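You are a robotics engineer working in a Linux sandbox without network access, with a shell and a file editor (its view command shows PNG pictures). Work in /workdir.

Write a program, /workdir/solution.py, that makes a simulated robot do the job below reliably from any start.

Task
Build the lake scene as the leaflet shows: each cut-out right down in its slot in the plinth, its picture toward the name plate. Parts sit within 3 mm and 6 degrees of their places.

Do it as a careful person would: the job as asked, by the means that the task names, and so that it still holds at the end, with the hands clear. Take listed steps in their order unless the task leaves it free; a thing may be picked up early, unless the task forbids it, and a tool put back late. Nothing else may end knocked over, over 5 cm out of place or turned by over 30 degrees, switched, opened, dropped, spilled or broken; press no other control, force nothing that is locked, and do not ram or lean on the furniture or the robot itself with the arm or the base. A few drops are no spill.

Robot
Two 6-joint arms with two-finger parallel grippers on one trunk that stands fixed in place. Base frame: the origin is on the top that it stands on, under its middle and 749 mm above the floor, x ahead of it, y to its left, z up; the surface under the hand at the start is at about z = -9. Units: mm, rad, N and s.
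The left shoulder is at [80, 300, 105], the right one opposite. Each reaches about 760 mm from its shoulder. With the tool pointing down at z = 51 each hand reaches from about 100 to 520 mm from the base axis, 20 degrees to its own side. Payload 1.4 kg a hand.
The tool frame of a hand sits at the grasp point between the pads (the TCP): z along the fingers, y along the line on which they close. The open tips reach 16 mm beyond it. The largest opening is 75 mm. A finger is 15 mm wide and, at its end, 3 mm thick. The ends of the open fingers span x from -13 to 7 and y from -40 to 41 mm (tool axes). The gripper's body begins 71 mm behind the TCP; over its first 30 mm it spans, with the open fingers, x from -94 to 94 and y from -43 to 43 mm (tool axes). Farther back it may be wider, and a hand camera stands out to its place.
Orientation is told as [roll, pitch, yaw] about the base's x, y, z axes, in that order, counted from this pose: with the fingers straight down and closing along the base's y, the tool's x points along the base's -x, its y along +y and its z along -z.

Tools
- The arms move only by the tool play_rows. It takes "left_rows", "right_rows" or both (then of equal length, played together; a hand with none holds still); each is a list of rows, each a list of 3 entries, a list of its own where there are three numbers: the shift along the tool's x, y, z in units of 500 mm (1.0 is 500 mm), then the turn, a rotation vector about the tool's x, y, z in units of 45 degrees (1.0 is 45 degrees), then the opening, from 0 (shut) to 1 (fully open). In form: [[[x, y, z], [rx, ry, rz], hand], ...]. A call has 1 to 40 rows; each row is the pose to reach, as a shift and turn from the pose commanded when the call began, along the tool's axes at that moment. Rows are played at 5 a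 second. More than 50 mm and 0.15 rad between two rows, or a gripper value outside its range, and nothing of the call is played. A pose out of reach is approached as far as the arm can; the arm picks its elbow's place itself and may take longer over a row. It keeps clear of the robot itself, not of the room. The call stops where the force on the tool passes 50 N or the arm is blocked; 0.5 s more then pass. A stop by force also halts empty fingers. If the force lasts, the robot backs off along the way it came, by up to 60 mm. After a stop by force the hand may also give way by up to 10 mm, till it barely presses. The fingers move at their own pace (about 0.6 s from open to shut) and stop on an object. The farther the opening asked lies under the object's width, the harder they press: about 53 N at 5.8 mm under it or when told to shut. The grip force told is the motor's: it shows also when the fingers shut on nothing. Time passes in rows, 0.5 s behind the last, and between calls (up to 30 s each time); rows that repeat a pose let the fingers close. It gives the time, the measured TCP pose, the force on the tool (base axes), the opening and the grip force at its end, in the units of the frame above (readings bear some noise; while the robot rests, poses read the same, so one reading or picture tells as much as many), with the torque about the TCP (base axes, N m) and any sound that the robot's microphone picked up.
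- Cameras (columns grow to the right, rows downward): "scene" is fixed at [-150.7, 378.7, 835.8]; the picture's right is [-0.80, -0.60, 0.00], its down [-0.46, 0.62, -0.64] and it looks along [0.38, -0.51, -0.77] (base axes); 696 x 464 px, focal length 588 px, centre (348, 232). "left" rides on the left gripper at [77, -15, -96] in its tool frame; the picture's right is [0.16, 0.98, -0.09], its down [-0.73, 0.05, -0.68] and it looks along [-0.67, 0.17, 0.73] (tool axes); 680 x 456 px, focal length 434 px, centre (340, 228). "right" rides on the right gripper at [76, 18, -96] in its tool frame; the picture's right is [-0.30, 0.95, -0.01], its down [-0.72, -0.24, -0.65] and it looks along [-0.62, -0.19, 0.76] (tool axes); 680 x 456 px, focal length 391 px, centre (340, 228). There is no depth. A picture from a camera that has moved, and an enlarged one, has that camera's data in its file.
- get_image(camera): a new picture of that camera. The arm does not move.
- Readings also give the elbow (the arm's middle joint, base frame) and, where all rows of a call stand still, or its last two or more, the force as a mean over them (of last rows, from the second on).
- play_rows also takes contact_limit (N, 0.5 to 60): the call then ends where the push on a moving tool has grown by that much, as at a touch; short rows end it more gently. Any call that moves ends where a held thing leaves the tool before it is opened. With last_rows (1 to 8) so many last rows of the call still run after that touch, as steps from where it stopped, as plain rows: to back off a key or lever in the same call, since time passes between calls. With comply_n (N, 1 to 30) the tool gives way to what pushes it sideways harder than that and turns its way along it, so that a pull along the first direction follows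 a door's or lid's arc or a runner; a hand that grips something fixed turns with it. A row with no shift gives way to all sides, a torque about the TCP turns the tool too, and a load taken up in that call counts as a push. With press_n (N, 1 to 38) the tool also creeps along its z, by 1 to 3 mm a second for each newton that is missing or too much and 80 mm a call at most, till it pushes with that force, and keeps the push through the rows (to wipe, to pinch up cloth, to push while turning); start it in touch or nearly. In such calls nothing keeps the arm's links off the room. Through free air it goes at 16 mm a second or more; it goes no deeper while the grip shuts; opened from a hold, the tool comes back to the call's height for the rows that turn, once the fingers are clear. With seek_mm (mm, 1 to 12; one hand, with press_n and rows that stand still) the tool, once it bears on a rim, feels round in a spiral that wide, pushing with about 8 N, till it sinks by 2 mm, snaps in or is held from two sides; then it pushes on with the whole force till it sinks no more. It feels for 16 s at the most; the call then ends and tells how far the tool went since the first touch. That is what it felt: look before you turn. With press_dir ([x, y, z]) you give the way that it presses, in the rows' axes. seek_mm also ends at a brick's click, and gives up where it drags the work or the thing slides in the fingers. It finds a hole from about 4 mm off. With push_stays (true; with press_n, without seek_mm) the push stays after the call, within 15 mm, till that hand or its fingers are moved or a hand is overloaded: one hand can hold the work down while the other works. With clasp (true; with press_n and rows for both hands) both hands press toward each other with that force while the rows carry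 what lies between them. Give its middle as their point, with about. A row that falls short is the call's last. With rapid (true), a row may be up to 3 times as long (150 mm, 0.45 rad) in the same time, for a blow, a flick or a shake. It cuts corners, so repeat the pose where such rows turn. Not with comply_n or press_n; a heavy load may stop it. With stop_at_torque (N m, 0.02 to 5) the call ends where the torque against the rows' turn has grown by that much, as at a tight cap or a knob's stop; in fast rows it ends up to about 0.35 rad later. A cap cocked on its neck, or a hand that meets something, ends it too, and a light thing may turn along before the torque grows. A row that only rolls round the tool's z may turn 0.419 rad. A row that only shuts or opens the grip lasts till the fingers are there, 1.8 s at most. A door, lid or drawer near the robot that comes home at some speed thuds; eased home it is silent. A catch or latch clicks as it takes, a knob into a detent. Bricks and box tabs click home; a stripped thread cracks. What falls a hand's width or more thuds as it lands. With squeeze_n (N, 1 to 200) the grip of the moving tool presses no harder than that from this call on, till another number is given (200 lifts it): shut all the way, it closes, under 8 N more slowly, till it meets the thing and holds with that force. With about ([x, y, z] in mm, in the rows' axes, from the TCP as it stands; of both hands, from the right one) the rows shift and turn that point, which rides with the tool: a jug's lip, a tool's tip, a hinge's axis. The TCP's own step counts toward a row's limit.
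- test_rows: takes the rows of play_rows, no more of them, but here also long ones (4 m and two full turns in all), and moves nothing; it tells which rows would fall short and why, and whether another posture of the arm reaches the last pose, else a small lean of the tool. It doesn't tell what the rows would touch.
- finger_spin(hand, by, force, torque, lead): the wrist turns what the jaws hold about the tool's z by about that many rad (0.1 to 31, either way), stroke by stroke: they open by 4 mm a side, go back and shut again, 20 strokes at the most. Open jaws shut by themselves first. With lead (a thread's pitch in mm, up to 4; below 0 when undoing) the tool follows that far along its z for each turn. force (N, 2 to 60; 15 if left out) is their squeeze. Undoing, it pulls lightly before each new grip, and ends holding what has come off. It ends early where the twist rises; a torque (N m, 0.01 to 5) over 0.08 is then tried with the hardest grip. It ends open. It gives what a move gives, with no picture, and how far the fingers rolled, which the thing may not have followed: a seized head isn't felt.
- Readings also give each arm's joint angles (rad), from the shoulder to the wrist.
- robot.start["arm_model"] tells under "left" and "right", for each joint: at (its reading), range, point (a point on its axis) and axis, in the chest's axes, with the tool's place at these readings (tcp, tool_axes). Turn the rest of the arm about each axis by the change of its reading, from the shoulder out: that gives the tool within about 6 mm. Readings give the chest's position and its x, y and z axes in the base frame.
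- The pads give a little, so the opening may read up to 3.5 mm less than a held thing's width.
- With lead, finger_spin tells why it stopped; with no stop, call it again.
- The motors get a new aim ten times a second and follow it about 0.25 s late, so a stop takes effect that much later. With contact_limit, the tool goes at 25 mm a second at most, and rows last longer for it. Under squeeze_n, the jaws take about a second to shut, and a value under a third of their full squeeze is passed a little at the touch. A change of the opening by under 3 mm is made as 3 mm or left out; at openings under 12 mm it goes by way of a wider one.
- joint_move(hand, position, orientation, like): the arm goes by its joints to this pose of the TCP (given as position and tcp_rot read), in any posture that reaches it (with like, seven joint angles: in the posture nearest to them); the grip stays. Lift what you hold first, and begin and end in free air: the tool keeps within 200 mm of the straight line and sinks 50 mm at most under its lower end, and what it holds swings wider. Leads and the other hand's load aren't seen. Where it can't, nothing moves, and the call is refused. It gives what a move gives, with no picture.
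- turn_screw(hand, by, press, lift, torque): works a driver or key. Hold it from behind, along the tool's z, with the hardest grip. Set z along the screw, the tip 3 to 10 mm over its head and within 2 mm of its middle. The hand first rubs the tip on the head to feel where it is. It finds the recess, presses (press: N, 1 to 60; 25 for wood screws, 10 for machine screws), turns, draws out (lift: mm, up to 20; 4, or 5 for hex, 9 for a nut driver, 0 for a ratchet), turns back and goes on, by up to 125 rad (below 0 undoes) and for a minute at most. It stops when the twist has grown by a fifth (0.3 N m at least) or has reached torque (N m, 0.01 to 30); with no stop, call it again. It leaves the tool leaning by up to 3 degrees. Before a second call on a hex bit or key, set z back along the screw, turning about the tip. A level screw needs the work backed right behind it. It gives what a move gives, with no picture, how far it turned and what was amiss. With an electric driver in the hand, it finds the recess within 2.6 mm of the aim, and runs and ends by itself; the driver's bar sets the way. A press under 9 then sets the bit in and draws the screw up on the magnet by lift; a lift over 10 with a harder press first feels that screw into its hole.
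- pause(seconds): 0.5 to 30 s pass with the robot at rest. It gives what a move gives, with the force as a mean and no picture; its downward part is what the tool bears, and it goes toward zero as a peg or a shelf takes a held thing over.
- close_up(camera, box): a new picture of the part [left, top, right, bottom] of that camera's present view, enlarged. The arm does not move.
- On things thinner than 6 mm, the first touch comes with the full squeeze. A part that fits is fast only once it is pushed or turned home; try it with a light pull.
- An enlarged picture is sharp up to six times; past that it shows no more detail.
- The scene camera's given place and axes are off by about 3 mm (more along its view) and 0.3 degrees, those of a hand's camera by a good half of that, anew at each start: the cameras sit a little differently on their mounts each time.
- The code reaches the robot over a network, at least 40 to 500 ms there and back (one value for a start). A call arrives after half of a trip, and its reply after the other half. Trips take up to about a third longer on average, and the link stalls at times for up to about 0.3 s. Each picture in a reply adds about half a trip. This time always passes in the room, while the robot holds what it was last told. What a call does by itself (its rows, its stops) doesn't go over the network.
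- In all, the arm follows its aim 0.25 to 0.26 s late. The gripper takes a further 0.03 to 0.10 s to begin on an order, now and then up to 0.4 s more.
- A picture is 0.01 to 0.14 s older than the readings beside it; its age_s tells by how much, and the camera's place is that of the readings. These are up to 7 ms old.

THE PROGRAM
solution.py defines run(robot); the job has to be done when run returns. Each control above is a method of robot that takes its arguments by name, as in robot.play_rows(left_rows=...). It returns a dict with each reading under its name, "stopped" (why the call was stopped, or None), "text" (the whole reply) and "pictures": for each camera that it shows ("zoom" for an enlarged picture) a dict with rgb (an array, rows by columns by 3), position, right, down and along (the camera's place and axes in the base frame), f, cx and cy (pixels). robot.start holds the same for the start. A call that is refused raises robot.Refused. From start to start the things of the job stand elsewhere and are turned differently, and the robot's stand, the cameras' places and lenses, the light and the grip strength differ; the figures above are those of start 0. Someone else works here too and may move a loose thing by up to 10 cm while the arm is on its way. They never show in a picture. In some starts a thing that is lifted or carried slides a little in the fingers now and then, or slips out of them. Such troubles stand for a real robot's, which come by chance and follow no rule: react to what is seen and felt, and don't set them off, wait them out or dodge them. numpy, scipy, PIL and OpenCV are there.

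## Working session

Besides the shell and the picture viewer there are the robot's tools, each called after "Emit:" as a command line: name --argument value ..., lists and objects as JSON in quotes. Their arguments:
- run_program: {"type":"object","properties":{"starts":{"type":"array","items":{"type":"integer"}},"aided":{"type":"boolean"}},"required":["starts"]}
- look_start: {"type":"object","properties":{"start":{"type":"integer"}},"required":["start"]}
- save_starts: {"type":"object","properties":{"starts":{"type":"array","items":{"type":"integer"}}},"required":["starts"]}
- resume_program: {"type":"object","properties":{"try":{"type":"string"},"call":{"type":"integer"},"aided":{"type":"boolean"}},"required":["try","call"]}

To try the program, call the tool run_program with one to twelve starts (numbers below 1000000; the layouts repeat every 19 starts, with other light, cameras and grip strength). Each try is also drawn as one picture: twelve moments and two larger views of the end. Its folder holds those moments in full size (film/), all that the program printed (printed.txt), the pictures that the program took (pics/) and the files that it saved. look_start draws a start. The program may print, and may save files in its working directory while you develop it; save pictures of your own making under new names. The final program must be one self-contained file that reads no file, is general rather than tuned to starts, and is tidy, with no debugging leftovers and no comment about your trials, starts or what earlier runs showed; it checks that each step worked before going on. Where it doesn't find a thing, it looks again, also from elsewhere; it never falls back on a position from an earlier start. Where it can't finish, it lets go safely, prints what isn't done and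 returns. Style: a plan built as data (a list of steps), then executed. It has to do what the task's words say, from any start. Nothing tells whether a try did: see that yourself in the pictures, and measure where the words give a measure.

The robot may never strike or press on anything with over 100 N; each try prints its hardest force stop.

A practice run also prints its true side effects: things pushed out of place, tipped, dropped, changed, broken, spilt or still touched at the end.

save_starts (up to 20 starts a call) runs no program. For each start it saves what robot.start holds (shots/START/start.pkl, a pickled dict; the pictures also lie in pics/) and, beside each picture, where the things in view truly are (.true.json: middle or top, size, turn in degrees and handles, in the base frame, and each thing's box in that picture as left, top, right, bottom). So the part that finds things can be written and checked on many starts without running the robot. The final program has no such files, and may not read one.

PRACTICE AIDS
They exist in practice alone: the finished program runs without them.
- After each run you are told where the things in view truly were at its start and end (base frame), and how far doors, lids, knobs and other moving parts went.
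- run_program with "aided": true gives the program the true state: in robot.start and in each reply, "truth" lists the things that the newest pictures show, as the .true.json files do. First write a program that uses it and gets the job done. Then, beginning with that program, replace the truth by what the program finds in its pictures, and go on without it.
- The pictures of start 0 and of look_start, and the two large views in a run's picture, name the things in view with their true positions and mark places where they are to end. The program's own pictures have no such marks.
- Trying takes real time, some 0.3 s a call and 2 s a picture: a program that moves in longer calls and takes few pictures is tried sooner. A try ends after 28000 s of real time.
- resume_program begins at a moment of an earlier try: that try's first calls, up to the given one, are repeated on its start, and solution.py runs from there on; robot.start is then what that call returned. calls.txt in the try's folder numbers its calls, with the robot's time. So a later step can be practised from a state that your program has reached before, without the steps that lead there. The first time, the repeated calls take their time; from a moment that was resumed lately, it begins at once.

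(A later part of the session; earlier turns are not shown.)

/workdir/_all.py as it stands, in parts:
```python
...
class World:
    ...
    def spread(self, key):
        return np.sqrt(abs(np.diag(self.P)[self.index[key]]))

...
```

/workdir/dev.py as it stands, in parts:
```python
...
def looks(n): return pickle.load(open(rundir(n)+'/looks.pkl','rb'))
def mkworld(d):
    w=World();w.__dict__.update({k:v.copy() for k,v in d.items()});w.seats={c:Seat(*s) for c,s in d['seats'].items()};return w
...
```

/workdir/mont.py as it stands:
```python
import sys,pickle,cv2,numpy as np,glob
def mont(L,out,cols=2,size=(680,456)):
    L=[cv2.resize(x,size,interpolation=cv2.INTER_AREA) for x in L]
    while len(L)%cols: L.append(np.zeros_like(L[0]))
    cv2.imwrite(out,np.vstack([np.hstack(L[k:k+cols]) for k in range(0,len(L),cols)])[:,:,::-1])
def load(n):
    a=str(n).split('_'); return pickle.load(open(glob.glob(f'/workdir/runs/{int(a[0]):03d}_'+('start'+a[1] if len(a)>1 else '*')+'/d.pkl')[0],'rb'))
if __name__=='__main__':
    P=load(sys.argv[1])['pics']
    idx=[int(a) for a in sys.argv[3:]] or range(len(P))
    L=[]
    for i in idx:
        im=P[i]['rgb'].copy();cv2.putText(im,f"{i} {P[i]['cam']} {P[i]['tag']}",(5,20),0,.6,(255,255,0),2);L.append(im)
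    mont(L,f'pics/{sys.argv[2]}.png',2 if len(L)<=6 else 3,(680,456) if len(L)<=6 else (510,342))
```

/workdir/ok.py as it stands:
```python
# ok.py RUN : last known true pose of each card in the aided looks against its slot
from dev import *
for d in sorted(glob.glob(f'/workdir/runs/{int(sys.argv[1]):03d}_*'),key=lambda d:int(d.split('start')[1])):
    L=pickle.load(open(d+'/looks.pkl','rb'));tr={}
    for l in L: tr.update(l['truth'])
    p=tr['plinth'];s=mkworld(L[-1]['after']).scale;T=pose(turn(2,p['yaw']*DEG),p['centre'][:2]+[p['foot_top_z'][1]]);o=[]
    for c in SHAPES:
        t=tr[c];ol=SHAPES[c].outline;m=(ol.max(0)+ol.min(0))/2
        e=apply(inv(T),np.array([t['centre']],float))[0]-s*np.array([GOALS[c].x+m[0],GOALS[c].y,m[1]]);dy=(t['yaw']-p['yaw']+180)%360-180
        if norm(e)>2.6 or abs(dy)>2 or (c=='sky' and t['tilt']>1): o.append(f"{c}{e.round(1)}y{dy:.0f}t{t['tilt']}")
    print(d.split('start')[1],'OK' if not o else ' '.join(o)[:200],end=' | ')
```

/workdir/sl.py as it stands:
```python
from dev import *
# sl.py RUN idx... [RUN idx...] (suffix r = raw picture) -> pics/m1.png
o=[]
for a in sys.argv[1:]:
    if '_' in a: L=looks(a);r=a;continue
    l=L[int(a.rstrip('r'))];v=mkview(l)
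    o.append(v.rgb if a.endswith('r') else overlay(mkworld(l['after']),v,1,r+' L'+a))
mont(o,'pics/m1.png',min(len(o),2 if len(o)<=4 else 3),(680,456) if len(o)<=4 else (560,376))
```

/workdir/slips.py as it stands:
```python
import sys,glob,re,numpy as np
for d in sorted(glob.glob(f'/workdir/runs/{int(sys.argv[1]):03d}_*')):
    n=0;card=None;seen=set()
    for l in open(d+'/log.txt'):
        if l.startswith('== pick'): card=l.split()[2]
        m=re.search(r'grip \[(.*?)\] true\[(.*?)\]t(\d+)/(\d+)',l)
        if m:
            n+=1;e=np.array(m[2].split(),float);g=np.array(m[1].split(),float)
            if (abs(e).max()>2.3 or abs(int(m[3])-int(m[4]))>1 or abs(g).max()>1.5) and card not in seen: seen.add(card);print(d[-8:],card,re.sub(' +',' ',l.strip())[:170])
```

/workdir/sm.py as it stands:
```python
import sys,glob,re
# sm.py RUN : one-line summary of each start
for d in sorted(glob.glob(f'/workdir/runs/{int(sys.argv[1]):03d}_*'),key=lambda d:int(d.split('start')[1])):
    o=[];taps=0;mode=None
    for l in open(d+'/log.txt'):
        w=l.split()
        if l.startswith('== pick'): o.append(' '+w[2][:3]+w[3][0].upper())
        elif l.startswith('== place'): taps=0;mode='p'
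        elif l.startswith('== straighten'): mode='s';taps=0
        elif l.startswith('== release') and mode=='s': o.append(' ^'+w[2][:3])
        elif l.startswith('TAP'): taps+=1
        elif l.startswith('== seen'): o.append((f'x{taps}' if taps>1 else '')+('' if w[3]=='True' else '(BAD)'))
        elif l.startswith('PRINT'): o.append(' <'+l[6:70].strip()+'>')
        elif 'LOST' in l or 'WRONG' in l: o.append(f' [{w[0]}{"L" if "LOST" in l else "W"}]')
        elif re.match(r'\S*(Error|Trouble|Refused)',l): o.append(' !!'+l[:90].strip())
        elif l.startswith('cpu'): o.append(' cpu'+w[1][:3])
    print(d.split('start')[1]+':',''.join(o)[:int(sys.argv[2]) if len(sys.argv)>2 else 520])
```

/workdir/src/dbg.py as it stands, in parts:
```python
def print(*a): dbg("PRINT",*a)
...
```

Emit:
run_program --starts '[63,64,65,66,67,68,69,70,71,72,73,74]' --aided true

```text
start 63: the program ran to its end; ended at 664 s after 439 calls; force stops 0; side effects: none; picture: runs/021_start63/film.png
truly, at the start (base frame, mm): slotted plinth middle [323.0, 46.0, 21.0], turned -104.0 degrees; sky cut-out middle [367.0, -184.0, 73.0], turned -96.0 degrees; mountain cut-out middle [320.0, -178.0, 58.0], turned 84.0 degrees; hill cut-out middle [415.0, 261.0, 42.0], turned 84.0 degrees; maple cut-out middle [366.0, 221.0, 62.0], turned -96.0 degrees; pine cut-out middle [375.0, 314.0, 58.0], turned 84.0 degrees; lake cut-out middle [324.0, 271.0, 29.0], turned 84.0 degrees; boat cut-out middle [234.0, -126.0, 47.0], turned 84.0 degrees; swan cut-out middle [283.0, 320.0, 37.0], turned -96.0 degrees; reed cut-out middle [269.0, -221.0, 37.0], turned 84.0 degrees; tent cut-out middle [274.0, 234.0, 32.0], turned 84.0 degrees; lake scene leaflet middle [597.0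, 114.0, 137.0], turned -100.0 degrees; mat cleaner bottle middle [277.0, 525.0, 69.0], turned 154.0 degrees; lake scene work board middle [322.0, 46.0, 11.0], turned -96.0 degrees; gold mist bottle middle [153.0, 500.0, 69.0], turned 153.0 degrees
truly, at the end (base frame, mm): slotted plinth middle [323.0, 46.0, 21.0], turned -104.0 degrees; sky cut-out middle [382.0, 31.0, 85.0], turned -104.0 degrees; mountain cut-out middle [362.0, 37.0, 69.0], turned -104.0 degrees; hill cut-out middle [342.0, 41.0, 53.0], turned -104.0 degrees; maple cut-out middle [336.0, 100.0, 74.0], turned -104.0 degrees; pine cut-out middle [309.0, -13.0, 69.0], turned -104.0 degrees; lake cut-out middle [304.0, 51.0, 41.0], turned -104.0 degrees; boat cut-out middle [289.0, 74.0, 58.0], turned -104.0 degrees; swan cut-out middle [278.0, 31.0, 49.0], turned -104.0 degrees; reed cut-out middle [279.0, 117.0, 48.0], turned -103.0 degrees; tent cut-out middle [252.0, 5.0, 44.0], turned -104.0 degrees; mat cleaner bottle middle [277.0, 525.0, 69.0], turned 154.0 degrees

start 64: the program ran to its end; ended at 534 s after 324 calls; force stops 0; side effects: scene lake is still touched; picture: runs/021_start64/film.png
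truly, at the start (base frame, mm): slotted plinth middle [293.0, -176.0, 14.0], turned 174.0 degrees; sky cut-out middle [337.0, -376.0, 68.0], turned -95.0 degrees; mountain cut-out middle [374.0, 82.0, 52.0], turned -95.0 degrees; hill cut-out middle [288.0, -372.0, 35.0], turned -95.0 degrees; maple cut-out middle [325.0, 39.0, 56.0], turned -95.0 degrees; pine cut-out middle [332.0, 135.0, 52.0], turned 85.0 degrees; lake cut-out middle [281.0, 90.0, 23.0], turned 85.0 degrees; boat cut-out middle [198.0, -320.0, 40.0], turned 85.0 degrees; swan cut-out middle [238.0, 139.0, 30.0], turned -95.0 degrees; reed cut-out middle [237.0, -417.0, 31.0], turned 85.0 degrees; tent cut-out middle [230.0, 50.0, 26.0], turned 85.0 degrees; lake scene work board middle [284.0, -141.0, 4.0], turned -95.0 degrees; lake scene leaflet middle [566.0, -114.0, 125.0], turned -91.0 degrees
truly, at the end (base frame, mm): slotted plinth middle [291.0, -195.0, 14.0], turned 168.0 degrees; sky cut-out middle [278.0, -255.0, 80.0], turned 168.0 degrees; mountain cut-out middle [283.0, -235.0, 64.0], turned 168.0 degrees; hill cut-out middle [287.0, -215.0, 47.0], turned 168.0 degrees; maple cut-out middle [346.0, -207.0, 68.0], turned 168.0 degrees; pine cut-out middle [230.0, -181.0, 64.0], turned 168.0 degrees; lake cut-out middle [229.0, 542.0, 279.0], turned -122.0 degrees; boat cut-out middle [198.0, -320.0, 40.0], turned 85.0 degrees; swan cut-out middle [238.0, 139.0, 30.0], turned -95.0 degrees; reed cut-out middle [237.0, -417.0, 31.0], turned 85.0 degrees; tent cut-out middle [230.0, 50.0, 26.0], turned 85.0 degrees; label middle [18.0, -810.0, 67.0], turned -95.0 degrees; label feeder middle [66.0, -815.0, 29.0], turned -95.0 degrees

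start 65: the program ran to its end; ended at 690 s after 460 calls; force stops 0; side effects: none; picture: runs/021_start65/film.png
truly, at the start (base frame, mm): slotted plinth middle [313.0, -136.0, 13.0], turned -96.0 degrees; sky cut-out middle [378.0, -376.0, 67.0], turned -93.0 degrees; mountain cut-out middle [396.0, 82.0, 51.0], turned 87.0 degrees; hill cut-out middle [329.0, -374.0, 35.0], turned 87.0 degrees; maple cut-out middle [350.0, 37.0, 55.0], turned -93.0 degrees; pine cut-out middle [352.0, 133.0, 51.0], turned 87.0 degrees; lake cut-out middle [303.0, 86.0, 22.0], turned 87.0 degrees; boat cut-out middle [237.0, -325.0, 39.0], turned 87.0 degrees; swan cut-out middle [258.0, 133.0, 29.0], turned -93.0 degrees; reed cut-out middle [280.0, -420.0, 30.0], turned 87.0 degrees; tent cut-out middle [254.0, 44.0, 25.0], turned 87.0 degrees; brush pot middle [503.0, -386.0, 39.0], turned 95.0 degrees; mat cleaner bottle middle [593.0, 306.0, 61.0], turned -84.0 degrees; lake scene work board middle [316.0, -144.0, 3.0], turned -93.0 degrees; lake scene leaflet middle [585.0, -47.0, 130.0], turned -91.0 degrees
truly, at the end (base frame, mm): slotted plinth middle [313.0, -136.0, 13.0], turned -96.0 degrees; sky cut-out middle [374.0, -143.0, 78.0], turned -96.0 degrees; mountain cut-out middle [354.0, -141.0, 63.0], turned -96.0 degrees; hill cut-out middle [334.0, -139.0, 46.0], turned -96.0 degrees; maple cut-out middle [319.0, -80.0, 67.0], turned -96.0 degrees; pine cut-out middle [307.0, -199.0, 63.0], turned -96.0 degrees; lake cut-out middle [293.0, -134.0, 33.0], turned -96.0 degrees; boat cut-out middle [275.0, -112.0, 51.0], turned -96.0 degrees; swan cut-out middle [270.0, -158.0, 41.0], turned -96.0 degrees; reed cut-out middle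 [258.0, -70.0, 41.0], turned -96.0 degrees; tent cut-out middle [246.0, -188.0, 37.0], turned -96.0 degrees; label middle [77.0, -823.0, 67.0], turned -93.0 degrees; label feeder middle [125.0, -826.0, 29.0], turned -93.0 degrees; brush pot middle [503.0, -386.0, 39.0], turned 95.0 degrees

start 66: the program ran to its end; ended at 588 s after 337 calls; force stops 0; side effects: none; picture: runs/021_start66/film.png
truly, at the start (base frame, mm): slotted plinth middle [310.0, 8.0, 16.0], turned -88.0 degrees; sky cut-out middle [392.0, -245.0, 70.0], turned -90.0 degrees; mountain cut-out middle [343.0, -246.0, 54.0], turned 90.0 degrees; hill cut-out middle [388.0, 217.0, 37.0], turned 90.0 degrees; maple cut-out middle [343.0, 169.0, 58.0], turned -90.0 degrees; pine cut-out middle [341.0, 265.0, 54.0], turned 90.0 degrees; lake cut-out middle [294.0, 216.0, 24.0], turned 90.0 degrees; boat cut-out middle [249.0, -202.0, 42.0], turned 90.0 degrees; swan cut-out middle [246.0, 261.0, 32.0], turned -90.0 degrees; reed cut-out middle [296.0, -295.0, 32.0], turned 90.0 degrees; tent cut-out middle [247.0, 172.0, 28.0], turned 90.0 degrees; lake scene work board middle [318.0, -15.0, 5.0], turned -90.0 degrees; lake scene leaflet middle [585.0, -10.0, 117.0], turned -97.0 degrees; label feeder middle [163.0, -705.0, 31.0], turned -90.0 degrees
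truly, at the end (base frame, mm): slotted plinth middle [310.0, 8.0, 16.0], turned -88.0 degrees; sky cut-out middle [372.0, 10.0, 82.0], turned -88.0 degrees; mountain cut-out middle [351.0, 9.0, 66.0], turned -88.0 degrees; hill cut-out middle [330.0, 8.0, 49.0], turned -88.0 degrees; maple cut-out middle [308.0, 64.0, 70.0], turned -88.0 degrees; pine cut-out middle [314.0, -55.0, 66.0], turned -88.0 degrees; lake cut-out middle [289.0, 7.0, 36.0], turned -88.0 degrees; boat cut-out middle [268.0, 26.0, 54.0], turned -88.0 degrees; swan cut-out middle [269.0, -20.0, 44.0], turned -88.0 degrees; reed cut-out middle [246.0, 67.0, 44.0], turned -88.0 degrees; tent cut-out middle [250.0, -53.0, 39.0], turned -88.0 degrees; label feeder middle [163.0, -705.0, 31.0], turned -90.0 degrees

start 67: the program ran to its end; ended at 653 s after 354 calls; force stops 0; side effects: none; picture: runs/021_start67/film.png
truly, at the start (base frame, mm): slotted plinth middle [276.0, -69.0, 22.0], turned 150.0 degrees; sky cut-out middle [391.0, -288.0, 76.0], turned -90.0 degrees; mountain cut-out middle [341.0, -288.0, 60.0], turned 90.0 degrees; hill cut-out middle [391.0, 180.0, 43.0], turned 90.0 degrees; maple cut-out middle [344.0, 133.0, 65.0], turned -90.0 degrees; pine cut-out middle [343.0, 230.0, 60.0], turned 90.0 degrees; lake cut-out middle [295.0, 181.0, 30.0], turned 90.0 degrees; boat cut-out middle [246.0, -243.0, 48.0], turned 90.0 degrees; swan cut-out middle [248.0, 227.0, 38.0], turned -90.0 degrees; reed cut-out middle [293.0, -338.0, 38.0], turned 90.0 degrees; tent cut-out middle [247.0, 136.0, 33.0], turned 90.0 degrees; brush pot middle [325.0, 400.0, 47.0], turned 68.0 degrees; lake scene work board middle [318.0, -54.0, 11.0], turned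 -90.0 degrees; lake scene leaflet middle [569.0, -58.0, 135.0], turned -88.0 degrees; glue bottle middle [651.0, -417.0, 87.0], turned -140.0 degrees
truly, at the end (base frame, mm): slotted plinth middle [276.0, -69.0, 22.0], turned 150.0 degrees; sky cut-out middle [244.0, -123.0, 88.0], turned 150.0 degrees; mountain cut-out middle [255.0, -105.0, 72.0], turned 150.0 degrees; hill cut-out middle [265.0, -86.0, 55.0], turned 150.0 degrees; maple cut-out middle [326.0, -97.0, 77.0], turned 150.0 degrees; pine cut-out middle [220.0, -37.0, 72.0], turned 150.0 degrees; lake cut-out middle [286.0, -50.0, 42.0], turned 150.0 degrees; boat cut-out middle [314.0, -42.0, 60.0], turned 150.0 degrees; swan cut-out middle [273.0, -19.0, 50.0], turned 150.0 degrees; reed cut-out middle [360.0, -45.0, 50.0], turned 150.0 degrees; tent cut-out middle [255.0, 16.0, 45.0], turned 150.0 degrees; gold mist bottle middle [184.0, -485.0, 69.0], turned 45.0 degrees; brush pot middle [325.0, 400.0, 47.0], turned 68.0 degrees; label middle [109.0, -743.0, 75.0], turned -90.0 degrees; label feeder middle [157.0, -743.0, 37.0], turned -90.0 degrees

start 68: the program ran to its end; ended at 650 s after 373 calls; force stops 0; side effects: none; picture: runs/021_start68/film.png
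truly, at the start (base frame, mm): slotted plinth middle [287.0, -22.0, 13.0], turned -81.0 degrees; sky cut-out middle [388.0, -284.0, 68.0], turned -88.0 degrees; mountain cut-out middle [342.0, -286.0, 52.0], turned 92.0 degrees; hill cut-out middle [376.0, 182.0, 35.0], turned 92.0 degrees; maple cut-out middle [332.0, 133.0, 57.0], turned -88.0 degrees; pine cut-out middle [327.0, 230.0, 52.0], turned 92.0 degrees; lake cut-out middle [281.0, 179.0, 22.0], turned 92.0 degrees; boat cut-out middle [246.0, -244.0, 40.0], turned 92.0 degrees; swan cut-out middle [232.0, 224.0, 30.0], turned -88.0 degrees; reed cut-out middle [296.0, -337.0, 30.0], turned 92.0 degrees; tent cut-out middle [235.0, 133.0, 25.0], turned 92.0 degrees; lake scene work board middle [312.0, -53.0, 3.0], turned -88.0 degrees; gold mist bottle middle [175.0, -477.0, 61.0], turned -74.0 degrees; lake scene leaflet middle [559.0, 27.0, 116.0], turned -83.0 degrees
truly, at the end (base frame, mm): slotted plinth middle [287.0, -22.0, 13.0], turned -81.0 degrees; sky cut-out middle [350.0, -13.0, 80.0], turned -81.0 degrees; mountain cut-out middle [328.0, -16.0, 64.0], turned -81.0 degrees; hill cut-out middle [308.0, -19.0, 47.0], turned -81.0 degrees; maple cut-out middle [278.0, 34.0, 68.0], turned -81.0 degrees; pine cut-out middle [297.0, -85.0, 64.0], turned -81.0 degrees; lake cut-out middle [266.0, -25.0, 34.0], turned -81.0 degrees; boat cut-out middle [242.0, -9.0, 52.0], turned -81.0 degrees; swan cut-out middle [250.0, -55.0, 42.0], turned -81.0 degrees; reed cut-out middle [215.0, 29.0, 42.0], turned -81.0 degrees; tent cut-out middle [234.0, -91.0, 37.0], turned -82.0 degrees; gold mist bottle middle [175.0, -477.0, 61.0], turned -74.0 degrees

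start 69: the program ran to its end; ended at 579 s after 316 calls; force stops 0; side effects: none; picture: runs/021_start69/film.png
truly, at the start (base frame, mm): slotted plinth middle [276.0, 27.0, 12.0], turned 149.0 degrees; sky cut-out middle [389.0, -202.0, 65.0], turned -89.0 degrees; mountain cut-out middle [379.0, 243.0, 49.0], turned -89.0 degrees; hill cut-out middle [342.0, -203.0, 33.0], turned -89.0 degrees; maple cut-out middle [335.0, 197.0, 54.0], turned -89.0 degrees; pine cut-out middle [332.0, 290.0, 49.0], turned 91.0 degrees; lake cut-out middle [288.0, 241.0, 21.0], turned 91.0 degrees; boat cut-out middle [250.0, -162.0, 38.0], turned 91.0 degrees; swan cut-out middle [241.0, 284.0, 28.0], turned -89.0 degrees; reed cut-out middle [297.0, -251.0, 29.0], turned 91.0 degrees; glue bottle middle [411.0, 475.0, 79.0], turned -22.0 degrees; lake scene leaflet middle [579.0, 70.0, 133.0], turned -83.0 degrees; lake scene work board middle [315.0, 19.0, 2.0], turned -89.0 degrees; gold mist bottle middle [630.0, -262.0, 61.0], turned -134.0 degrees; label feeder middle [169.0, -674.0, 29.0], turned -89.0 degrees; label middle [121.0, -675.0, 67.0], turned -89.0 degrees
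truly, at the end (base frame, mm): slotted plinth middle [276.0, 27.0, 12.0], turned 149.0 degrees; sky cut-out middle [245.0, -24.0, 76.0], turned 149.0 degrees; mountain cut-out middle [255.0, -7.0, 61.0], turned 149.0 degrees; hill cut-out middle [265.0, 10.0, 45.0], turned 149.0 degrees; maple cut-out middle [323.0, -2.0, 65.0], turned 148.0 degrees; pine cut-out middle [224.0, 59.0, 61.0], turned 149.0 degrees; lake cut-out middle [286.0, 44.0, 32.0], turned 149.0 degrees; boat cut-out middle [312.0, 51.0, 49.0], turned 149.0 degrees; swan cut-out middle [274.0, 74.0, 40.0], turned 149.0 degrees; reed cut-out middle [357.0, 48.0, 40.0], turned 148.0 degrees; tent cut-out middle [258.0, 108.0, 35.0], turned 149.0 degrees; label middle [121.0, -675.0, 67.0], turned -89.0 degrees; label feeder middle [169.0, -674.0, 29.0], turned -89.0 degrees; glue bottle middle [411.0, 475.0, 79.0], turned -22.0 degrees

start 70: the program ran to its end; ended at 617 s after 385 calls; force stops 0; side effects: none; picture: runs/021_start70/film.png
truly, at the start (base frame, mm): slotted plinth middle [268.0, -57.0, 18.0], turned -104.0 degrees; sky cut-out middle [339.0, -310.0, 69.0], turned -96.0 degrees; mountain cut-out middle [380.0, 128.0, 54.0], turned 84.0 degrees; hill cut-out middle [292.0, -306.0, 38.0], turned 84.0 degrees; maple cut-out middle [332.0, 87.0, 58.0], turned -96.0 degrees; pine cut-out middle [340.0, 179.0, 54.0], turned 84.0 degrees; lake cut-out middle [291.0, 137.0, 26.0], turned 84.0 degrees; boat cut-out middle [207.0, -255.0, 43.0], turned 84.0 degrees; swan cut-out middle [250.0, 184.0, 33.0], turned -96.0 degrees; reed cut-out middle [243.0, -348.0, 33.0], turned 84.0 degrees; tent cut-out middle [242.0, 99.0, 29.0], turned 84.0 degrees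; lake scene work board middle [292.0, -84.0, 8.0], turned -96.0 degrees; lake scene leaflet middle [573.0, -5.0, 129.0], turned -110.0 degrees
truly, at the end (base frame, mm): slotted plinth middle [268.0, -57.0, 18.0], turned -104.0 degrees; sky cut-out middle [328.0, -72.0, 80.0], turned -104.0 degrees; mountain cut-out middle [306.0, -67.0, 65.0], turned -104.0 degrees; hill cut-out middle [287.0, -62.0, 49.0], turned -104.0 degrees; maple cut-out middle [281.0, -4.0, 69.0], turned -104.0 degrees; pine cut-out middle [254.0, -115.0, 65.0], turned -104.0 degrees; lake cut-out middle [249.0, -52.0, 37.0], turned -104.0 degrees; boat cut-out middle [234.0, -29.0, 54.0], turned -104.0 degrees; swan cut-out middle [224.0, -73.0, 45.0], turned -104.0 degrees; reed cut-out middle [224.0, 13.0, 45.0], turned -104.0 degrees

start 71: the program ran to its end; ended at 627 s after 411 calls; force stops 0; side effects: none; picture: runs/021_start71/film.png
truly, at the start (base frame, mm): slotted plinth middle [313.0, -43.0, 19.0], turned -92.0 degrees; sky cut-out middle [384.0, -246.0, 71.0], turned -89.0 degrees; mountain cut-out middle [337.0, -247.0, 56.0], turned 91.0 degrees; hill cut-out middle [375.0, 195.0, 40.0], turned 91.0 degrees; maple cut-out middle [332.0, 149.0, 60.0], turned -89.0 degrees; lake cut-out middle [285.0, 193.0, 28.0], turned 91.0 degrees; boat cut-out middle [246.0, -206.0, 45.0], turned 91.0 degrees; swan cut-out middle [239.0, 236.0, 35.0], turned -89.0 degrees; reed cut-out middle [293.0, -295.0, 35.0], turned 91.0 degrees; tent cut-out middle [240.0, 150.0, 31.0], turned 91.0 degrees; mat cleaner bottle middle [503.0, 191.0, 68.0], turned 51.0 degrees; lake scene leaflet middle [570.0, -119.0, 133.0], turned -84.0 degrees; gold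 mist bottle middle [261.0, -494.0, 68.0], turned 135.0 degrees; lake scene work board middle [311.0, -27.0, 9.0], turned -89.0 degrees
truly, at the end (base frame, mm): slotted plinth middle [314.0, -43.0, 19.0], turned -92.0 degrees; sky cut-out middle [373.0, -46.0, 82.0], turned -92.0 degrees; mountain cut-out middle [353.0, -45.0, 67.0], turned -92.0 degrees; hill cut-out middle [333.0, -44.0, 51.0], turned -92.0 degrees; maple cut-out middle [316.0, 11.0, 71.0], turned -92.0 degrees; pine cut-out middle [311.0, -104.0, 67.0], turned -92.0 degrees; lake cut-out middle [294.0, -43.0, 39.0], turned -92.0 degrees; boat cut-out middle [275.0, -23.0, 56.0], turned -92.0 degrees; swan cut-out middle [273.0, -67.0, 47.0], turned -92.0 degrees; reed cut-out middle [257.0, 17.0, 46.0], turned -92.0 degrees; tent cut-out middle [252.0, -97.0, 42.0], turned -92.0 degrees; gold mist bottle middle [261.0, -494.0, 68.0], turned 135.0 degrees; label middle [115.0, -720.0, 74.0], turned -89.0 degrees; label feeder middle [163.0, -719.0, 36.0], turned -89.0 degrees

start 72: the program ran to its end; ended at 630 s after 388 calls; force stops 0; side effects: none; picture: runs/021_start72/film.png
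truly, at the start (base frame, mm): slotted plinth middle [265.0, -23.0, 16.0], turned 2.0 degrees; sky cut-out middle [358.0, -255.0, 68.0], turned -95.0 degrees; mountain cut-out middle [393.0, 186.0, 53.0], turned -95.0 degrees; hill cut-out middle [312.0, -251.0, 37.0], turned -95.0 degrees; maple cut-out middle [345.0, 144.0, 57.0], turned -95.0 degrees; pine cut-out middle [352.0, 236.0, 52.0], turned 85.0 degrees; lake cut-out middle [303.0, 193.0, 24.0], turned 85.0 degrees; boat cut-out middle [225.0, -202.0, 41.0], turned 85.0 degrees; swan cut-out middle [261.0, 240.0, 32.0], turned -95.0 degrees; reed cut-out middle [263.0, -294.0, 32.0], turned 85.0 degrees; mat cleaner bottle middle [354.0, 376.0, 64.0], turned 112.0 degrees; glue bottle middle [394.0, -523.0, 82.0], turned -171.0 degrees; lake scene leaflet middle [545.0, -99.0, 128.0], turned -101.0 degrees; brush pot middle [229.0, 453.0, 42.0], turned 150.0 degrees; lake scene work board middle [307.0, -29.0, 6.0], turned -95.0 degrees
truly, at the end (base frame, mm): slotted plinth middle [265.0, -23.0, 16.0], turned 1.0 degrees; sky cut-out middle [264.0, 39.0, 79.0], turned 1.0 degrees; mountain cut-out middle [264.0, 16.0, 64.0], turned 1.0 degrees; hill cut-out middle [264.0, -3.0, 48.0], turned 1.0 degrees; maple cut-out middle [210.0, -24.0, 68.0], turned 1.0 degrees; pine cut-out middle [325.0, -22.0, 64.0], turned 1.0 degrees; lake cut-out middle [265.0, -43.0, 36.0], turned 1.0 degrees; swan cut-out middle [291.0, -62.0, 43.0], turned 2.0 degrees; brush pot middle [229.0, 453.0, 42.0], turned 150.0 degrees; glue bottle middle [394.0, -523.0, 82.0], turned -171.0 degrees; mat cleaner bottle middle [354.0, 376.0, 64.0], turned 112.0 degrees; label middle [45.0, -700.0, 70.0], turned -95.0 degrees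; label feeder middle [93.0, -704.0, 32.0], turned -95.0 degrees

start 73: the program ran to its end; ended at 690 s after 422 calls; force stops 0; side effects: none; picture: runs/021_start73/film.png
truly, at the start (base frame, mm): slotted plinth middle [273.0, -158.0, 16.0], turned -97.0 degrees; sky cut-out middle [332.0, -387.0, 70.0], turned -96.0 degrees; mountain cut-out middle [283.0, -382.0, 54.0], turned 84.0 degrees; hill cut-out middle [378.0, 78.0, 37.0], turned 84.0 degrees; maple cut-out middle [328.0, 35.0, 59.0], turned -96.0 degrees; pine cut-out middle [336.0, 132.0, 54.0], turned 84.0 degrees; lake cut-out middle [283.0, 88.0, 24.0], turned 84.0 degrees; boat cut-out middle [193.0, -327.0, 43.0], turned 84.0 degrees; swan cut-out middle [241.0, 138.0, 32.0], turned -96.0 degrees; reed cut-out middle [231.0, -426.0, 33.0], turned 84.0 degrees; tent cut-out middle [231.0, 48.0, 28.0], turned 84.0 degrees; mat cleaner bottle middle [532.0, 254.0, 63.0], turned 19.0 degrees; brush pot middle [87.0, -624.0, 41.0], turned 61.0 degrees; label feeder middle [54.0, -817.0, 31.0], turned -96.0 degrees; label middle [7.0, -812.0, 69.0], turned -96.0 degrees; lake scene leaflet middle [537.0, -284.0, 132.0], turned -99.0 degrees
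truly, at the end (base frame, mm): slotted plinth middle [273.0, -158.0, 16.0], turned -97.0 degrees; sky cut-out middle [335.0, -166.0, 82.0], turned -97.0 degrees; mountain cut-out middle [314.0, -164.0, 66.0], turned -97.0 degrees; hill cut-out middle [294.0, -161.0, 49.0], turned -97.0 degrees; maple cut-out middle [280.0, -101.0, 71.0], turned -97.0 degrees; pine cut-out middle [266.0, -221.0, 66.0], turned -97.0 degrees; lake cut-out middle [252.0, -156.0, 36.0], turned -97.0 degrees; boat cut-out middle [234.0, -133.0, 54.0], turned -97.0 degrees; swan cut-out middle [228.0, -180.0, 45.0], turned -97.0 degrees; reed cut-out middle [218.0, -90.0, 44.0], turned -97.0 degrees; tent cut-out middle [204.0, -209.0, 40.0], turned -97.0 degrees; brush pot middle [87.0, -624.0, 41.0], turned 61.0 degrees; label middle [7.0, -812.0, 69.0], turned -96.0 degrees; label feeder middle [54.0, -817.0, 31.0], turned -96.0 degrees

start 74: the program ran to its end; ended at 574 s after 340 calls; force stops 0; side effects: none; picture: runs/021_start74/film.png
truly, at the start (base frame, mm): slotted plinth middle [284.0, -36.0, 16.0], turned 130.0 degrees; sky cut-out middle [351.0, -282.0, 71.0], turned -93.0 degrees; mountain cut-out middle [375.0, 186.0, 55.0], turned -93.0 degrees; hill cut-out middle [301.0, -279.0, 38.0], turned -93.0 degrees; maple cut-out middle [327.0, 141.0, 60.0], turned -93.0 degrees; pine cut-out middle [330.0, 239.0, 55.0], turned 87.0 degrees; lake cut-out middle [280.0, 192.0, 25.0], turned 87.0 degrees; boat cut-out middle [208.0, -229.0, 43.0], turned 87.0 degrees; swan cut-out middle [235.0, 240.0, 33.0], turned -93.0 degrees; reed cut-out middle [251.0, -326.0, 33.0], turned 87.0 degrees; tent cut-out middle [229.0, 150.0, 28.0],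 turned 87.0 degrees; glue bottle middle [353.0, -485.0, 81.0], turned 6.0 degrees; lake scene work board middle [291.0, -44.0, 6.0], turned -93.0 degrees; lake scene leaflet middle [555.0, 14.0, 120.0], turned -89.0 degrees
truly, at the end (base frame, mm): slotted plinth middle [284.0, -36.0, 16.0], turned 130.0 degrees; sky cut-out middle [235.0, -75.0, 83.0], turned 130.0 degrees; mountain cut-out middle [252.0, -62.0, 67.0], turned 130.0 degrees; hill cut-out middle [268.0, -49.0, 50.0], turned 130.0 degrees; maple cut-out middle [321.0, -81.0, 72.0], turned 130.0 degrees; pine cut-out middle [244.0, 13.0, 67.0], turned 130.0 degrees; lake cut-out middle [300.0, -22.0, 37.0], turned 129.0 degrees; boat cut-out middle [329.0, -24.0, 55.0], turned 129.0 degrees; swan cut-out middle [299.0, 12.0, 45.0], turned 130.0 degrees; reed cut-out middle [372.0, -43.0, 45.0], turned 130.0 degrees; tent cut-out middle [294.0, 50.0, 40.0], turned 130.0 degrees; glue bottle middle [353.0, -485.0, 81.0], turned 6.0 degrees; label middle [46.0, -721.0, 69.0], turned -93.0 degrees; label feeder middle [94.0, -724.0, 31.0], turned -93.0 degrees
```

```bash
cd /workdir && python3 sm.py 21; python3 ok.py 21
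```

```text
63:  skyR mouR mouR hilLx2 mapLx2 pinL lakL boaR boaR swaL reeR reeL tenLx2 ^sky <The lake scene is built.> cpu52.
64:  skyR mouR hilR mapR pinLx13 lakL <lake: the left hand rests on something> <lake: the left hand rests on something> <lake: the left hand rests on something> <lake: the left hand rests on something> <lake: the left hand rests on something> <lake: the left hand rests on something> <Stopped, as the lake could not be brought into its slot. Not don> cpu40.
65:  skyR mouL mouR hilR mapR pinR pinR lakL lakL boaR swaR reeRx7 tenR ^sky <The lake scene is built.> cpu55.
66:  skyR mouR hilL mapL pinL lakL boaR swaL reeR tenL ^sky <The lake scene is built.> cpu33.
67:  skyR mouR hilL mapR pinL lakL boaR swaL reeR tenLx2 ^sky <The lake scene is built.> cpu33.
68:  skyR mouR hilL mapL pinL lakL lakL boaRx2 swaL reeR tenR tenR <The lake scene is built.> cpu40.
69:  skyR mouL hilR mapL pinL lakL boaR swaL reeR tenL <The lake scene is built.> cpu32.
70:  skyR mouLx3 hilR mapL pinL lakL lakL boaR swaL reeR tenL tenL <The lake scene is built.> cpu43.
71:  skyR mouR hilL mapL pinL lakL boaR swaL reeR tenL tenL ^sky ^sky <The lake scene is built.> cpu43.
72:  skyR mouL hilR mapLx2 pinL lakL boaR swaL reeR tenL ^sky ^sky <The lake scene is built.> cpu38.
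73:  skyR mouR hilR hilR mapR pinL pinR lakL lakL boaR swaR reeR tenR ^sky <The lake scene is built.> cpu53.
74:  skyR mouL hilR mapRx2 pinL lakL boaR swaL reeR tenL ^sky <The lake scene is built.> cpu32.
63 OK | 64 lake[-3.  -3.6 14.9]y2t2 boat[ 85.  182.7 -11.9]y-83t0 swan[  95.2 -274.6  -12. ]y97t1 reed[ 68.2 290.  -11.2]y-83t0 tent[  52.2 -165.4  -11.3]y-83t0 | 65 OK | 66 OK | 67 OK | 68 sky[1.  1.2 0. ]y0t2 | 69 OK | 70 sky[ 0.   2.9 -0.1]y0t3 | 71 OK | 72 sky[ 0.1  2.8 -0.3]y0t3 | 73 OK | 74 OK | 
```

```bash
cd /workdir && python3 slips.py 21 | grep -v "swan.*t2/" | cut -c1-150; grep -n "pick pine" -A130 runs/021_start64/log.txt | cut -d- -f2- | cut -c1-190 | tr -s ' ' | grep -v TAP | awk 'NR<30 || /L[0-9]|==|TROU/ || NR>66' | head -95
```

```text
_start63 sky L13 c43 boar:0.91/102 plin:0.86/176 sky:0.84/42 | grip [ 0.2 -0. -2.9 -0. -0.4 0. ] true[ 1.6 0.2 -0.8]t1/1
_start63 reed L112 c368 boar:0.96/158 plin:0.93/107 reed:0.64/16 | grip [ 0.1 0. -0. 0. -0. 0. ] true[ 0.6 0.1 -3.9]t0/0 dP [-0. 0.8 0. ]
_start64 sky L12 c37 boar:0.93/93 plin:0.97/215 sky:0.91/47 | grip [ 0. -0. -0. -0. -0. 0.] true[-1.2 3.3 1. ]t0/0
_start64 mountain L21 c64 boar:0.92/102 moun:0.87/59 | grip [-0. -0.1 -0. -0. -0. -0. ] true[-0.7 -4.2 0.7]t0/0 dB [ 0.9 0.5 -0. ]
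_start64 hill L30 c92 boar:0.92/126 hill:0.98/46 plin:0.66/38 | grip [-0. -0.1 -0. -0. 0. -0. ] true[-0.6 2.7 0.5]t0/0
_start64 pine L48 c149 boar:0.93/128 pine:0.58/19 | grip [ 0. 0. 0. 0. -0. 0.] true[0.5 5.3 0.5]t0/0
_start64 lake L60 c223 boar:0.92/153 lake:0.57/53 plin:0.87/29 | grip [ 2.2 -0. 5.8 0. -3.1 -0. ] true[-1.9 -0.2 -5.5]t0/3
_start65 sky L14 c43 boar:0.87/82 plin:0.74/221 sky:0.85/35 | grip [-2.3 -0. -2.8 -0. 1.3 -0. ] true[ 2. 0.3 -0.3]t1/1
_start65 swan L103 c327 boar:0.88/53 boat:0.54/43 plin:0.73/78 swan:0.59/12 | grip [ 0. -0. -0. -0. 0. 0.] true[ 2. 0.4 -2.3]t7/9
_start65 reed L112 c355 boar:0.90/115 plin:0.74/68 reed:0.59/16 | grip [ 0.1 0. -0. -0. 0. 0. ] true[ 3.3 0.6 -3.7]t5/9 dP [-0.3 0.7 0.1]
_start66 sky L12 c39 boar:0.81/60 plin:0.88/127 sky:0.80/37 | grip [-0. -0. -0. -0. 0. -0.] true[0.1 2.4 0.8]t0/0
_start67 swan L76 c245 boar:0.96/154 plin:0.89/128 swan:0.84/16 | grip [-0. -0. 0. -0. -0. -0.] true[ 0.5 -0.3 -0.1]t3/1 dP [-0.2 -0.7 -0. ]
_start68 sky L14 c43 boar:0.95/91 plin:0.83/74 sky:0.77/30 | grip [-0. -0. -0. -0. 0. -0.] true[ 2.4 -0.6 0.5]t0/0
_start70 swan L86 c278 boar:0.93/87 plin:0.81/70 swan:0.88/16 | grip [ 0.1 -0. 0. -0. -0. 0. ] true[ 0.8 -0.1 0.3]t11/9
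285, y=24, facing=-1) pad[-5.9 42.1] lean16
 c137 l n21 t241 lag [0.5 1.5 0.2] F [-4. -1. -4.] w 8.0 
 L44 c138 boar:0.90/163 pine:0.79/28 lean -0.3/0 
 c139 l n6 t244 lag [1.7 0.5 0.4] F [-4. 1. -1.] w 8.0 
 L45 c140 boar:0.89/136 pine:0.68/32 lean -0.2/0 
 c141 l n1 t245 lag [-0.8 -1.3 -0.2] F [-3. 0. -1.] w 8.0 
 c142 l n1 t246 lag [-1. -0.2 -0. ] F [ 4. -2. 2.] w 8.0 
 c143 l n12 t250 lag [-1.4 0.1 -1.7] F [ 3. -1. 1.] w 8.0 {'contact_limit': 25} 
 L46 c144 boar:0.93/113 pine:0.72/24 lean -0.2/0 
 c145 l n1 t251 lag [-0.7 0.1 -0.1] F [2. 1. 3.] w 8.0 
 c146 l n3 t252 lag [ 0.4 -0.7 -0.2] F [-2. 1. 1.] w 1.8 
 L47 c147 boar:0.92/114 pine:0.72/16 lean 3.5/0 
 c148 l n7 t255 at [-0.9 -2.2 23.8 -0.1 0. -0.1] F [ 0. 1. -2.] w 1.8 
 L48 c149 boar:0.93/128 pine:0.58/19 | grip [ 0. 0. 0. 0. -0. 0.] true[0.5 5.3 0.5]t0/0 
== place pine left Seat(holder='plinth', x=63.9, y=0, facing=1)
 c150 l n21 t261 lag [-1.6 0.6 -0.1] F [ 2. -3. 1.] w 1.8 
 c151 l n20 t266 lag [-2.1 -2.4 -0.5] F [ 1. -0. 1.] w 1.8 
 L49 c152 boar:0.88/17 pine:0.31/22 plin:0.83/143 | grip [ 0.1 -0. -0. -0. -0. 0. ] true[ 0.8 2.2 -0.5]t5/4 dP [ 0.5 -1.5 0.1] dB [ 1. -0.1 0.3] 
 c153 l n7 t268 at [ 0.1 0.4 24. -0.1 0. -0. ] F [-1. 4. -1.] w 1.8 
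 L50 c154 boar:0.90/11 pine:0.41/22 plin:0.85/119 | grip [ 0.1 -0. -0. 0. -0. 0. ] true[0.1 1.8 0.1]t0/0 
 c155 l n2 t270 at [-0.6 0.6 17.3 0. 0. -0.1] F [-1. 5. -1.] w 1.8 
 L51 c156 boar:0.87/10 pine:0.43/22 plin:0.85/115 | grip [ 0.1 -0. -0. 0. -0. 0. ] true[ 0.2 2.2 -0.1]t0/0 
 c157 l n1 t272 at [-0.2 -0.6 12.4 -0.2 -0.1 -0.1] F [ 1. -5. 2.] w 1.8 
 c158 l n4 t273 at [-1.3 -0.1 10.7 -0. 0.5 -0. ] F [-0. -4. 5.] w 1.8 
 c159 l n3 t275 at [-1.1 1.7 19.4 -0.1 0.4 -0.1] F [-1. 6. -1.] w 1.8 
 c160 l n1 t276 at [-0.9 -0.3 13.8 -0.4 0.4 -0.1] F [ 0. -6. 2.] w 1.8 
 c161 l n4 t277 at [-0.5 0.2 10.8 -0.1 0.4 -0.1] F [-1. -4. 5.] w 1.8 
 c162 l n3 t279 at [-0.2 -0.2 17.9 -0.1 0.3 -0.1] F [ 1. -10. 2.] w 1.8 
 c163 l n1 t280 at [-0.2 -0.3 17. -0.2 0.3 -0.1] F [ 1. -4. 1.] w 1.8 
 L52 c164 boar:0.88/8 pine:0.43/22 plin:0.86/115 | grip [ 0.1 -0. -0. 0. -0. 0. ] true[ 0.4 1.9 -0.5]t0/0 
 L53 c182 boar:0.82/11 pine:0.43/22 plin:0.85/115 | grip [ 0.1 -0. -0. 0. 0. 0. ] true[-0.1 2.2 -0.5]t0/0 
 L54 c200 boar:0.87/9 pine:0.41/22 plin:0.85/115 | grip [ 0.1 -0. -0. 0. 0. 0. ] true[-0.1 2.5 0.4]t0/0 
 c201 l n1 t326 at [-0.4 2.6 15. 0.1 -0.2 0.1] F [ 1. -7. 2.] w 1.8 
 c202 l n5 t328 at [-0.5 1.4 9.7 -0.1 0.6 0.2] F [ 1. -6. 7.] w 1.8 
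 c203 l n3 t330 at [ 0.1 3.7 18. 0.1 0.3 0.1] F [-1. 4. -2.] w 1.8 
 c204 l n1 t330 at [ 1. -2.7 14. -0.1 0.1 0.2] F [ 0. -6. 2.] w 1.8 
 c205 l n4 t332 at [-2.2 -3.1 7.1 -0.1 0.5 0.3] F [ 0. -3. 1.] w 1.8 
 c206 l n4 t334 at [-1.3 -2.8 -0.6 -0.3 0.4 0.4] F [ 0. -3. 5.] w 1.8 
 c207 l n1 t335 at [-0.8 -2.5 -0.1 -0.3 0.4 0.2] F [-0. 5. -1.] w 1.8 
== release pine left 
 c208 l n3 t337 lag [ 0.7 -2.5 -0.6] F [-0. 1. -0.] w 17.5 
 c209 l n10 t339 lag [-1.8 -0.5 1.1] F [-0. -5. 2.] w 17.5 
 c210 l n10 t342 lag [ 0.4 0.3 -0.5] F [ 0. -4. 2.] w 17.5 
 L55 c211 boar:0.82/69 pine:0.80/75 plin:0.89/169 lean -0.1/0 
== seen pine True [ 0.2 0. 0. -0.1 -0. -0. ] true[-0.4 0.4 0.4]t0/0
== pick lake left Seat(holder='board', x=-235, y=-24, facing=-1) pad[ 7.8 18.1] lean-24
 c212 l n12 t346 lag [-1.1 -1.3 0.1] F [-0. -0. 0.] w 10.5 
 L56 c213 boar:0.89/119 lake:0.93/47 plin:0.91/56 lean 0.6/0 dB [ 0.6 0.3 -0.2] 
 c214 l n7 t349 lag [0.3 0.4 0.5] F [ 1. -1. -1.] w 10.5 
 L57 c215 boar:0.93/151 lake:0.95/40 plin:0.82/20 lean 0.8/0 
 c216 l n1 t351 lag [ 1.1 -0.1 -0.3] F [ 2. -2. 0.] w 10.5 
 c217 l n5 t352 lag [-1.3 0.9 -1.1] F [ 0. -0. 2.] w 10.5 {'contact_limit': 25} 
 L58 c218 boar:0.93/141 lake:0.73/42 plin:0.87/8 lean 1.0/0 
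 c219 l n1 t354 lag [-0.4 0.4 -0.4] F [-0. 1. -0.] w 10.5 
 c220 l n3 t356 lag [ 0.1 -1.6 -0.2] F [-1. 1. 2.] w 1.0 
 L59 c221 boar:0.91/143 lake:0.92/32 plin:0.89/17 lean 1.3/1 
 c222 l n7 t358 at [-1.1 1.3 22.9 0.5 0.3 0.3] F [ 0. -0. -2.] w 1.0 
 L60 c223 boar:0.92/153 lake:0.57/53 plin:0.87/29 | grip [ 2.2 -0. 5.8 0. -3.1 -0. ] true[-1.9 -0.2 -5.5]t0/3 
== place lake left Seat(holder='plinth', x=0, y=-21, facing=1)
 c224 l n15 t363 lag [ 0.1 0.4 -1.2] F [ 2. -4. 2.] w 1.0 
 L61 c225 boar:0.89/59 lake:0.31/52 plin:0.88/104 | grip [ 2.2 -0. 5.9 0. -3. -0. ] true[-1.1 -1.8 -5. ]t5/7 dP [-0.6 1. -0.1] 
 c226 l n6 t365 at [-1.3 0.4 24.7 -0.3 0.1 -0.2] F [-1. 4. -3.] w 1.0 
 L62 c227 boar:0.91/52 lake:0.49/52 plin:0.83/128 | grip [ 2.1 -0. 6.4 0. -2.6 -0. ] true[-1.8 -2.1 -6.1]t3/1 
 c228 l n2 t367 at [ 0.2 -1.1 18.6 -0.2 0.4 -0.1] F [ 2. -5. 7.] w 1.0 
 L63 c229 boar:0.91/52 lake:0.57/52 plin:0.85/124 | grip [ 4.3 -0. 10.7 0. 0.4 -0. ] true[ -4. -1.5 -10.8]t3/3 
 c230 l n2 t369 at [-0.8 -2. 20. 0.2 1. -0.1] F [ 0. -3. 13.] w 1.0 
 c231 l n1 t370 at [-0.9 -1.5 18.9 -0.3 0.6 0.2] F [-6. 7. 11.] w 1.0 
 c232 l n1 t371 at [-0.7 -1.3 18.8 -0.1 0.9 0.1] F [-0. -0. 17.] w 1.0 
TROUBLE place the left hand rests on something
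PRINT lake: the left hand rests on something
== back_off left 
 c233 l n2 t372 at [-1.4 -1. 20.3 -0.5 0.6 0.1] F [-4. 7. 4.] w 1.0 
== get_bearings left 
 c234 l n15 t375 lag [16.4 1.3 31.3] F [-2. 5. -4.] w 1.0 
 L64 c235 boar:0.94/216 lake:0.45/49 plin:0.74/192 | grip [ 4.9 -0. 13. 0. 2. -0. ] true[ -4.4 0.3 -13.7]t36/35 
== place lake left Seat(holder='board', x=-235, y=72, facing=-1)
 c236 l n18 t381 lag [-3.5 -0.2 6.1] F [ 2. -2. 1.] w 1.0 
 L65 c237 boar:0.91/80 lake:0.40/49 plin:0.88/147 | grip [ 4.8 -0. 13.2 -0. 2.2 -0. ] true[ -3.7 -0.9 -13.1]t5/4 dB [ 0.3 0.6 -0. ] 
 c238 l n6 t383 at [-1.2 -3.3 25. -0.2 1. -0.2] F [ 3. -2. 1.] w 1.0 
 L66 c239 boar:0.88/124 lake:0.41/49 plin:0.62/84 | grip [ 4.8 -0. 13.3 -0. 2.2 -0. ] true[ -4.3 -0.5 -12.9]t2/1 
 c240 l n2 t385 at [-2.3 -1.7 22.4 -0.4 1.1 -0.5] F [ 3. 0. 11.] w 1.0 
 c241 l n1 t386 at [-2.4 -1.3 21.7 -0.4 0.9 -0.4] F [-2. 4. 14.] w 1.0 
 c242 l n1 t387 at [-2.3 -1.2 21.2 -0.5 0.8 -0.4] F [-2. 5. 17.] w 1.0 
TROUBLE place the left hand rests on something
```

```bash
cd /workdir && python3 sl.py 21_64 46 47 51 59 60 63; python3 - <<'E'
from dev import *
L=looks('21_64')
for k in (9,10,44,45,46,47,48,51,55,59,60,63):
    w=mkworld(L[k]['after']);print(k,L[k]['args'][0],w['left','mount'][:3],w.spread(('left','mount'))[:3],w['right','mount'][:3])
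print(L[46]['args'][2][:3,3])
E
```

```text
9 right [-0.72  0.25  1.25] [1.28 1.36 1.29] [-0.36  0.02  0.05]
10 right [-0.72  0.19  1.26] [1.28 1.35 1.29] [-0.31 -0.11  0.4 ]
44 left [-0.71  0.26  1.51] [1.2  1.28 1.24] [-0.23 -0.09  1.41]
45 left [-1.03  0.26  1.62] [1.11 1.27 1.21] [-0.23 -0.09  1.41]
46 left [-0.94  0.21  1.58] [1.08 1.27 1.2 ] [-0.23 -0.09  1.37]
47 left [-1.01  0.18  1.62] [1.08 1.27 1.2 ] [-0.23 -0.08  1.37]
48 left [0.07 0.43 1.56] [0.5  1.19 1.2 ] [-0.22 -0.08  1.4 ]
51 left [-0.17  1.16  2.51] [0.39 0.85 1.15] [-0.23 -0.11  1.41]
55 left [-0.12  1.27  2.3 ] [0.37 0.77 1.12] [-0.23 -0.11  1.42]
59 left [-0.29  1.01  3.43] [0.35 0.74 0.9 ] [-0.24 -0.12  1.4 ]
60 left [-0.83  2.01  1.54] [0.31 0.69 0.86] [-0.23 -0.1   1.4 ]
63 left [-0.95  2.01  1.94] [0.22 0.43 0.69] [-0.22 -0.08  1.43]
[  81.02  -12.94 -100.32]
```

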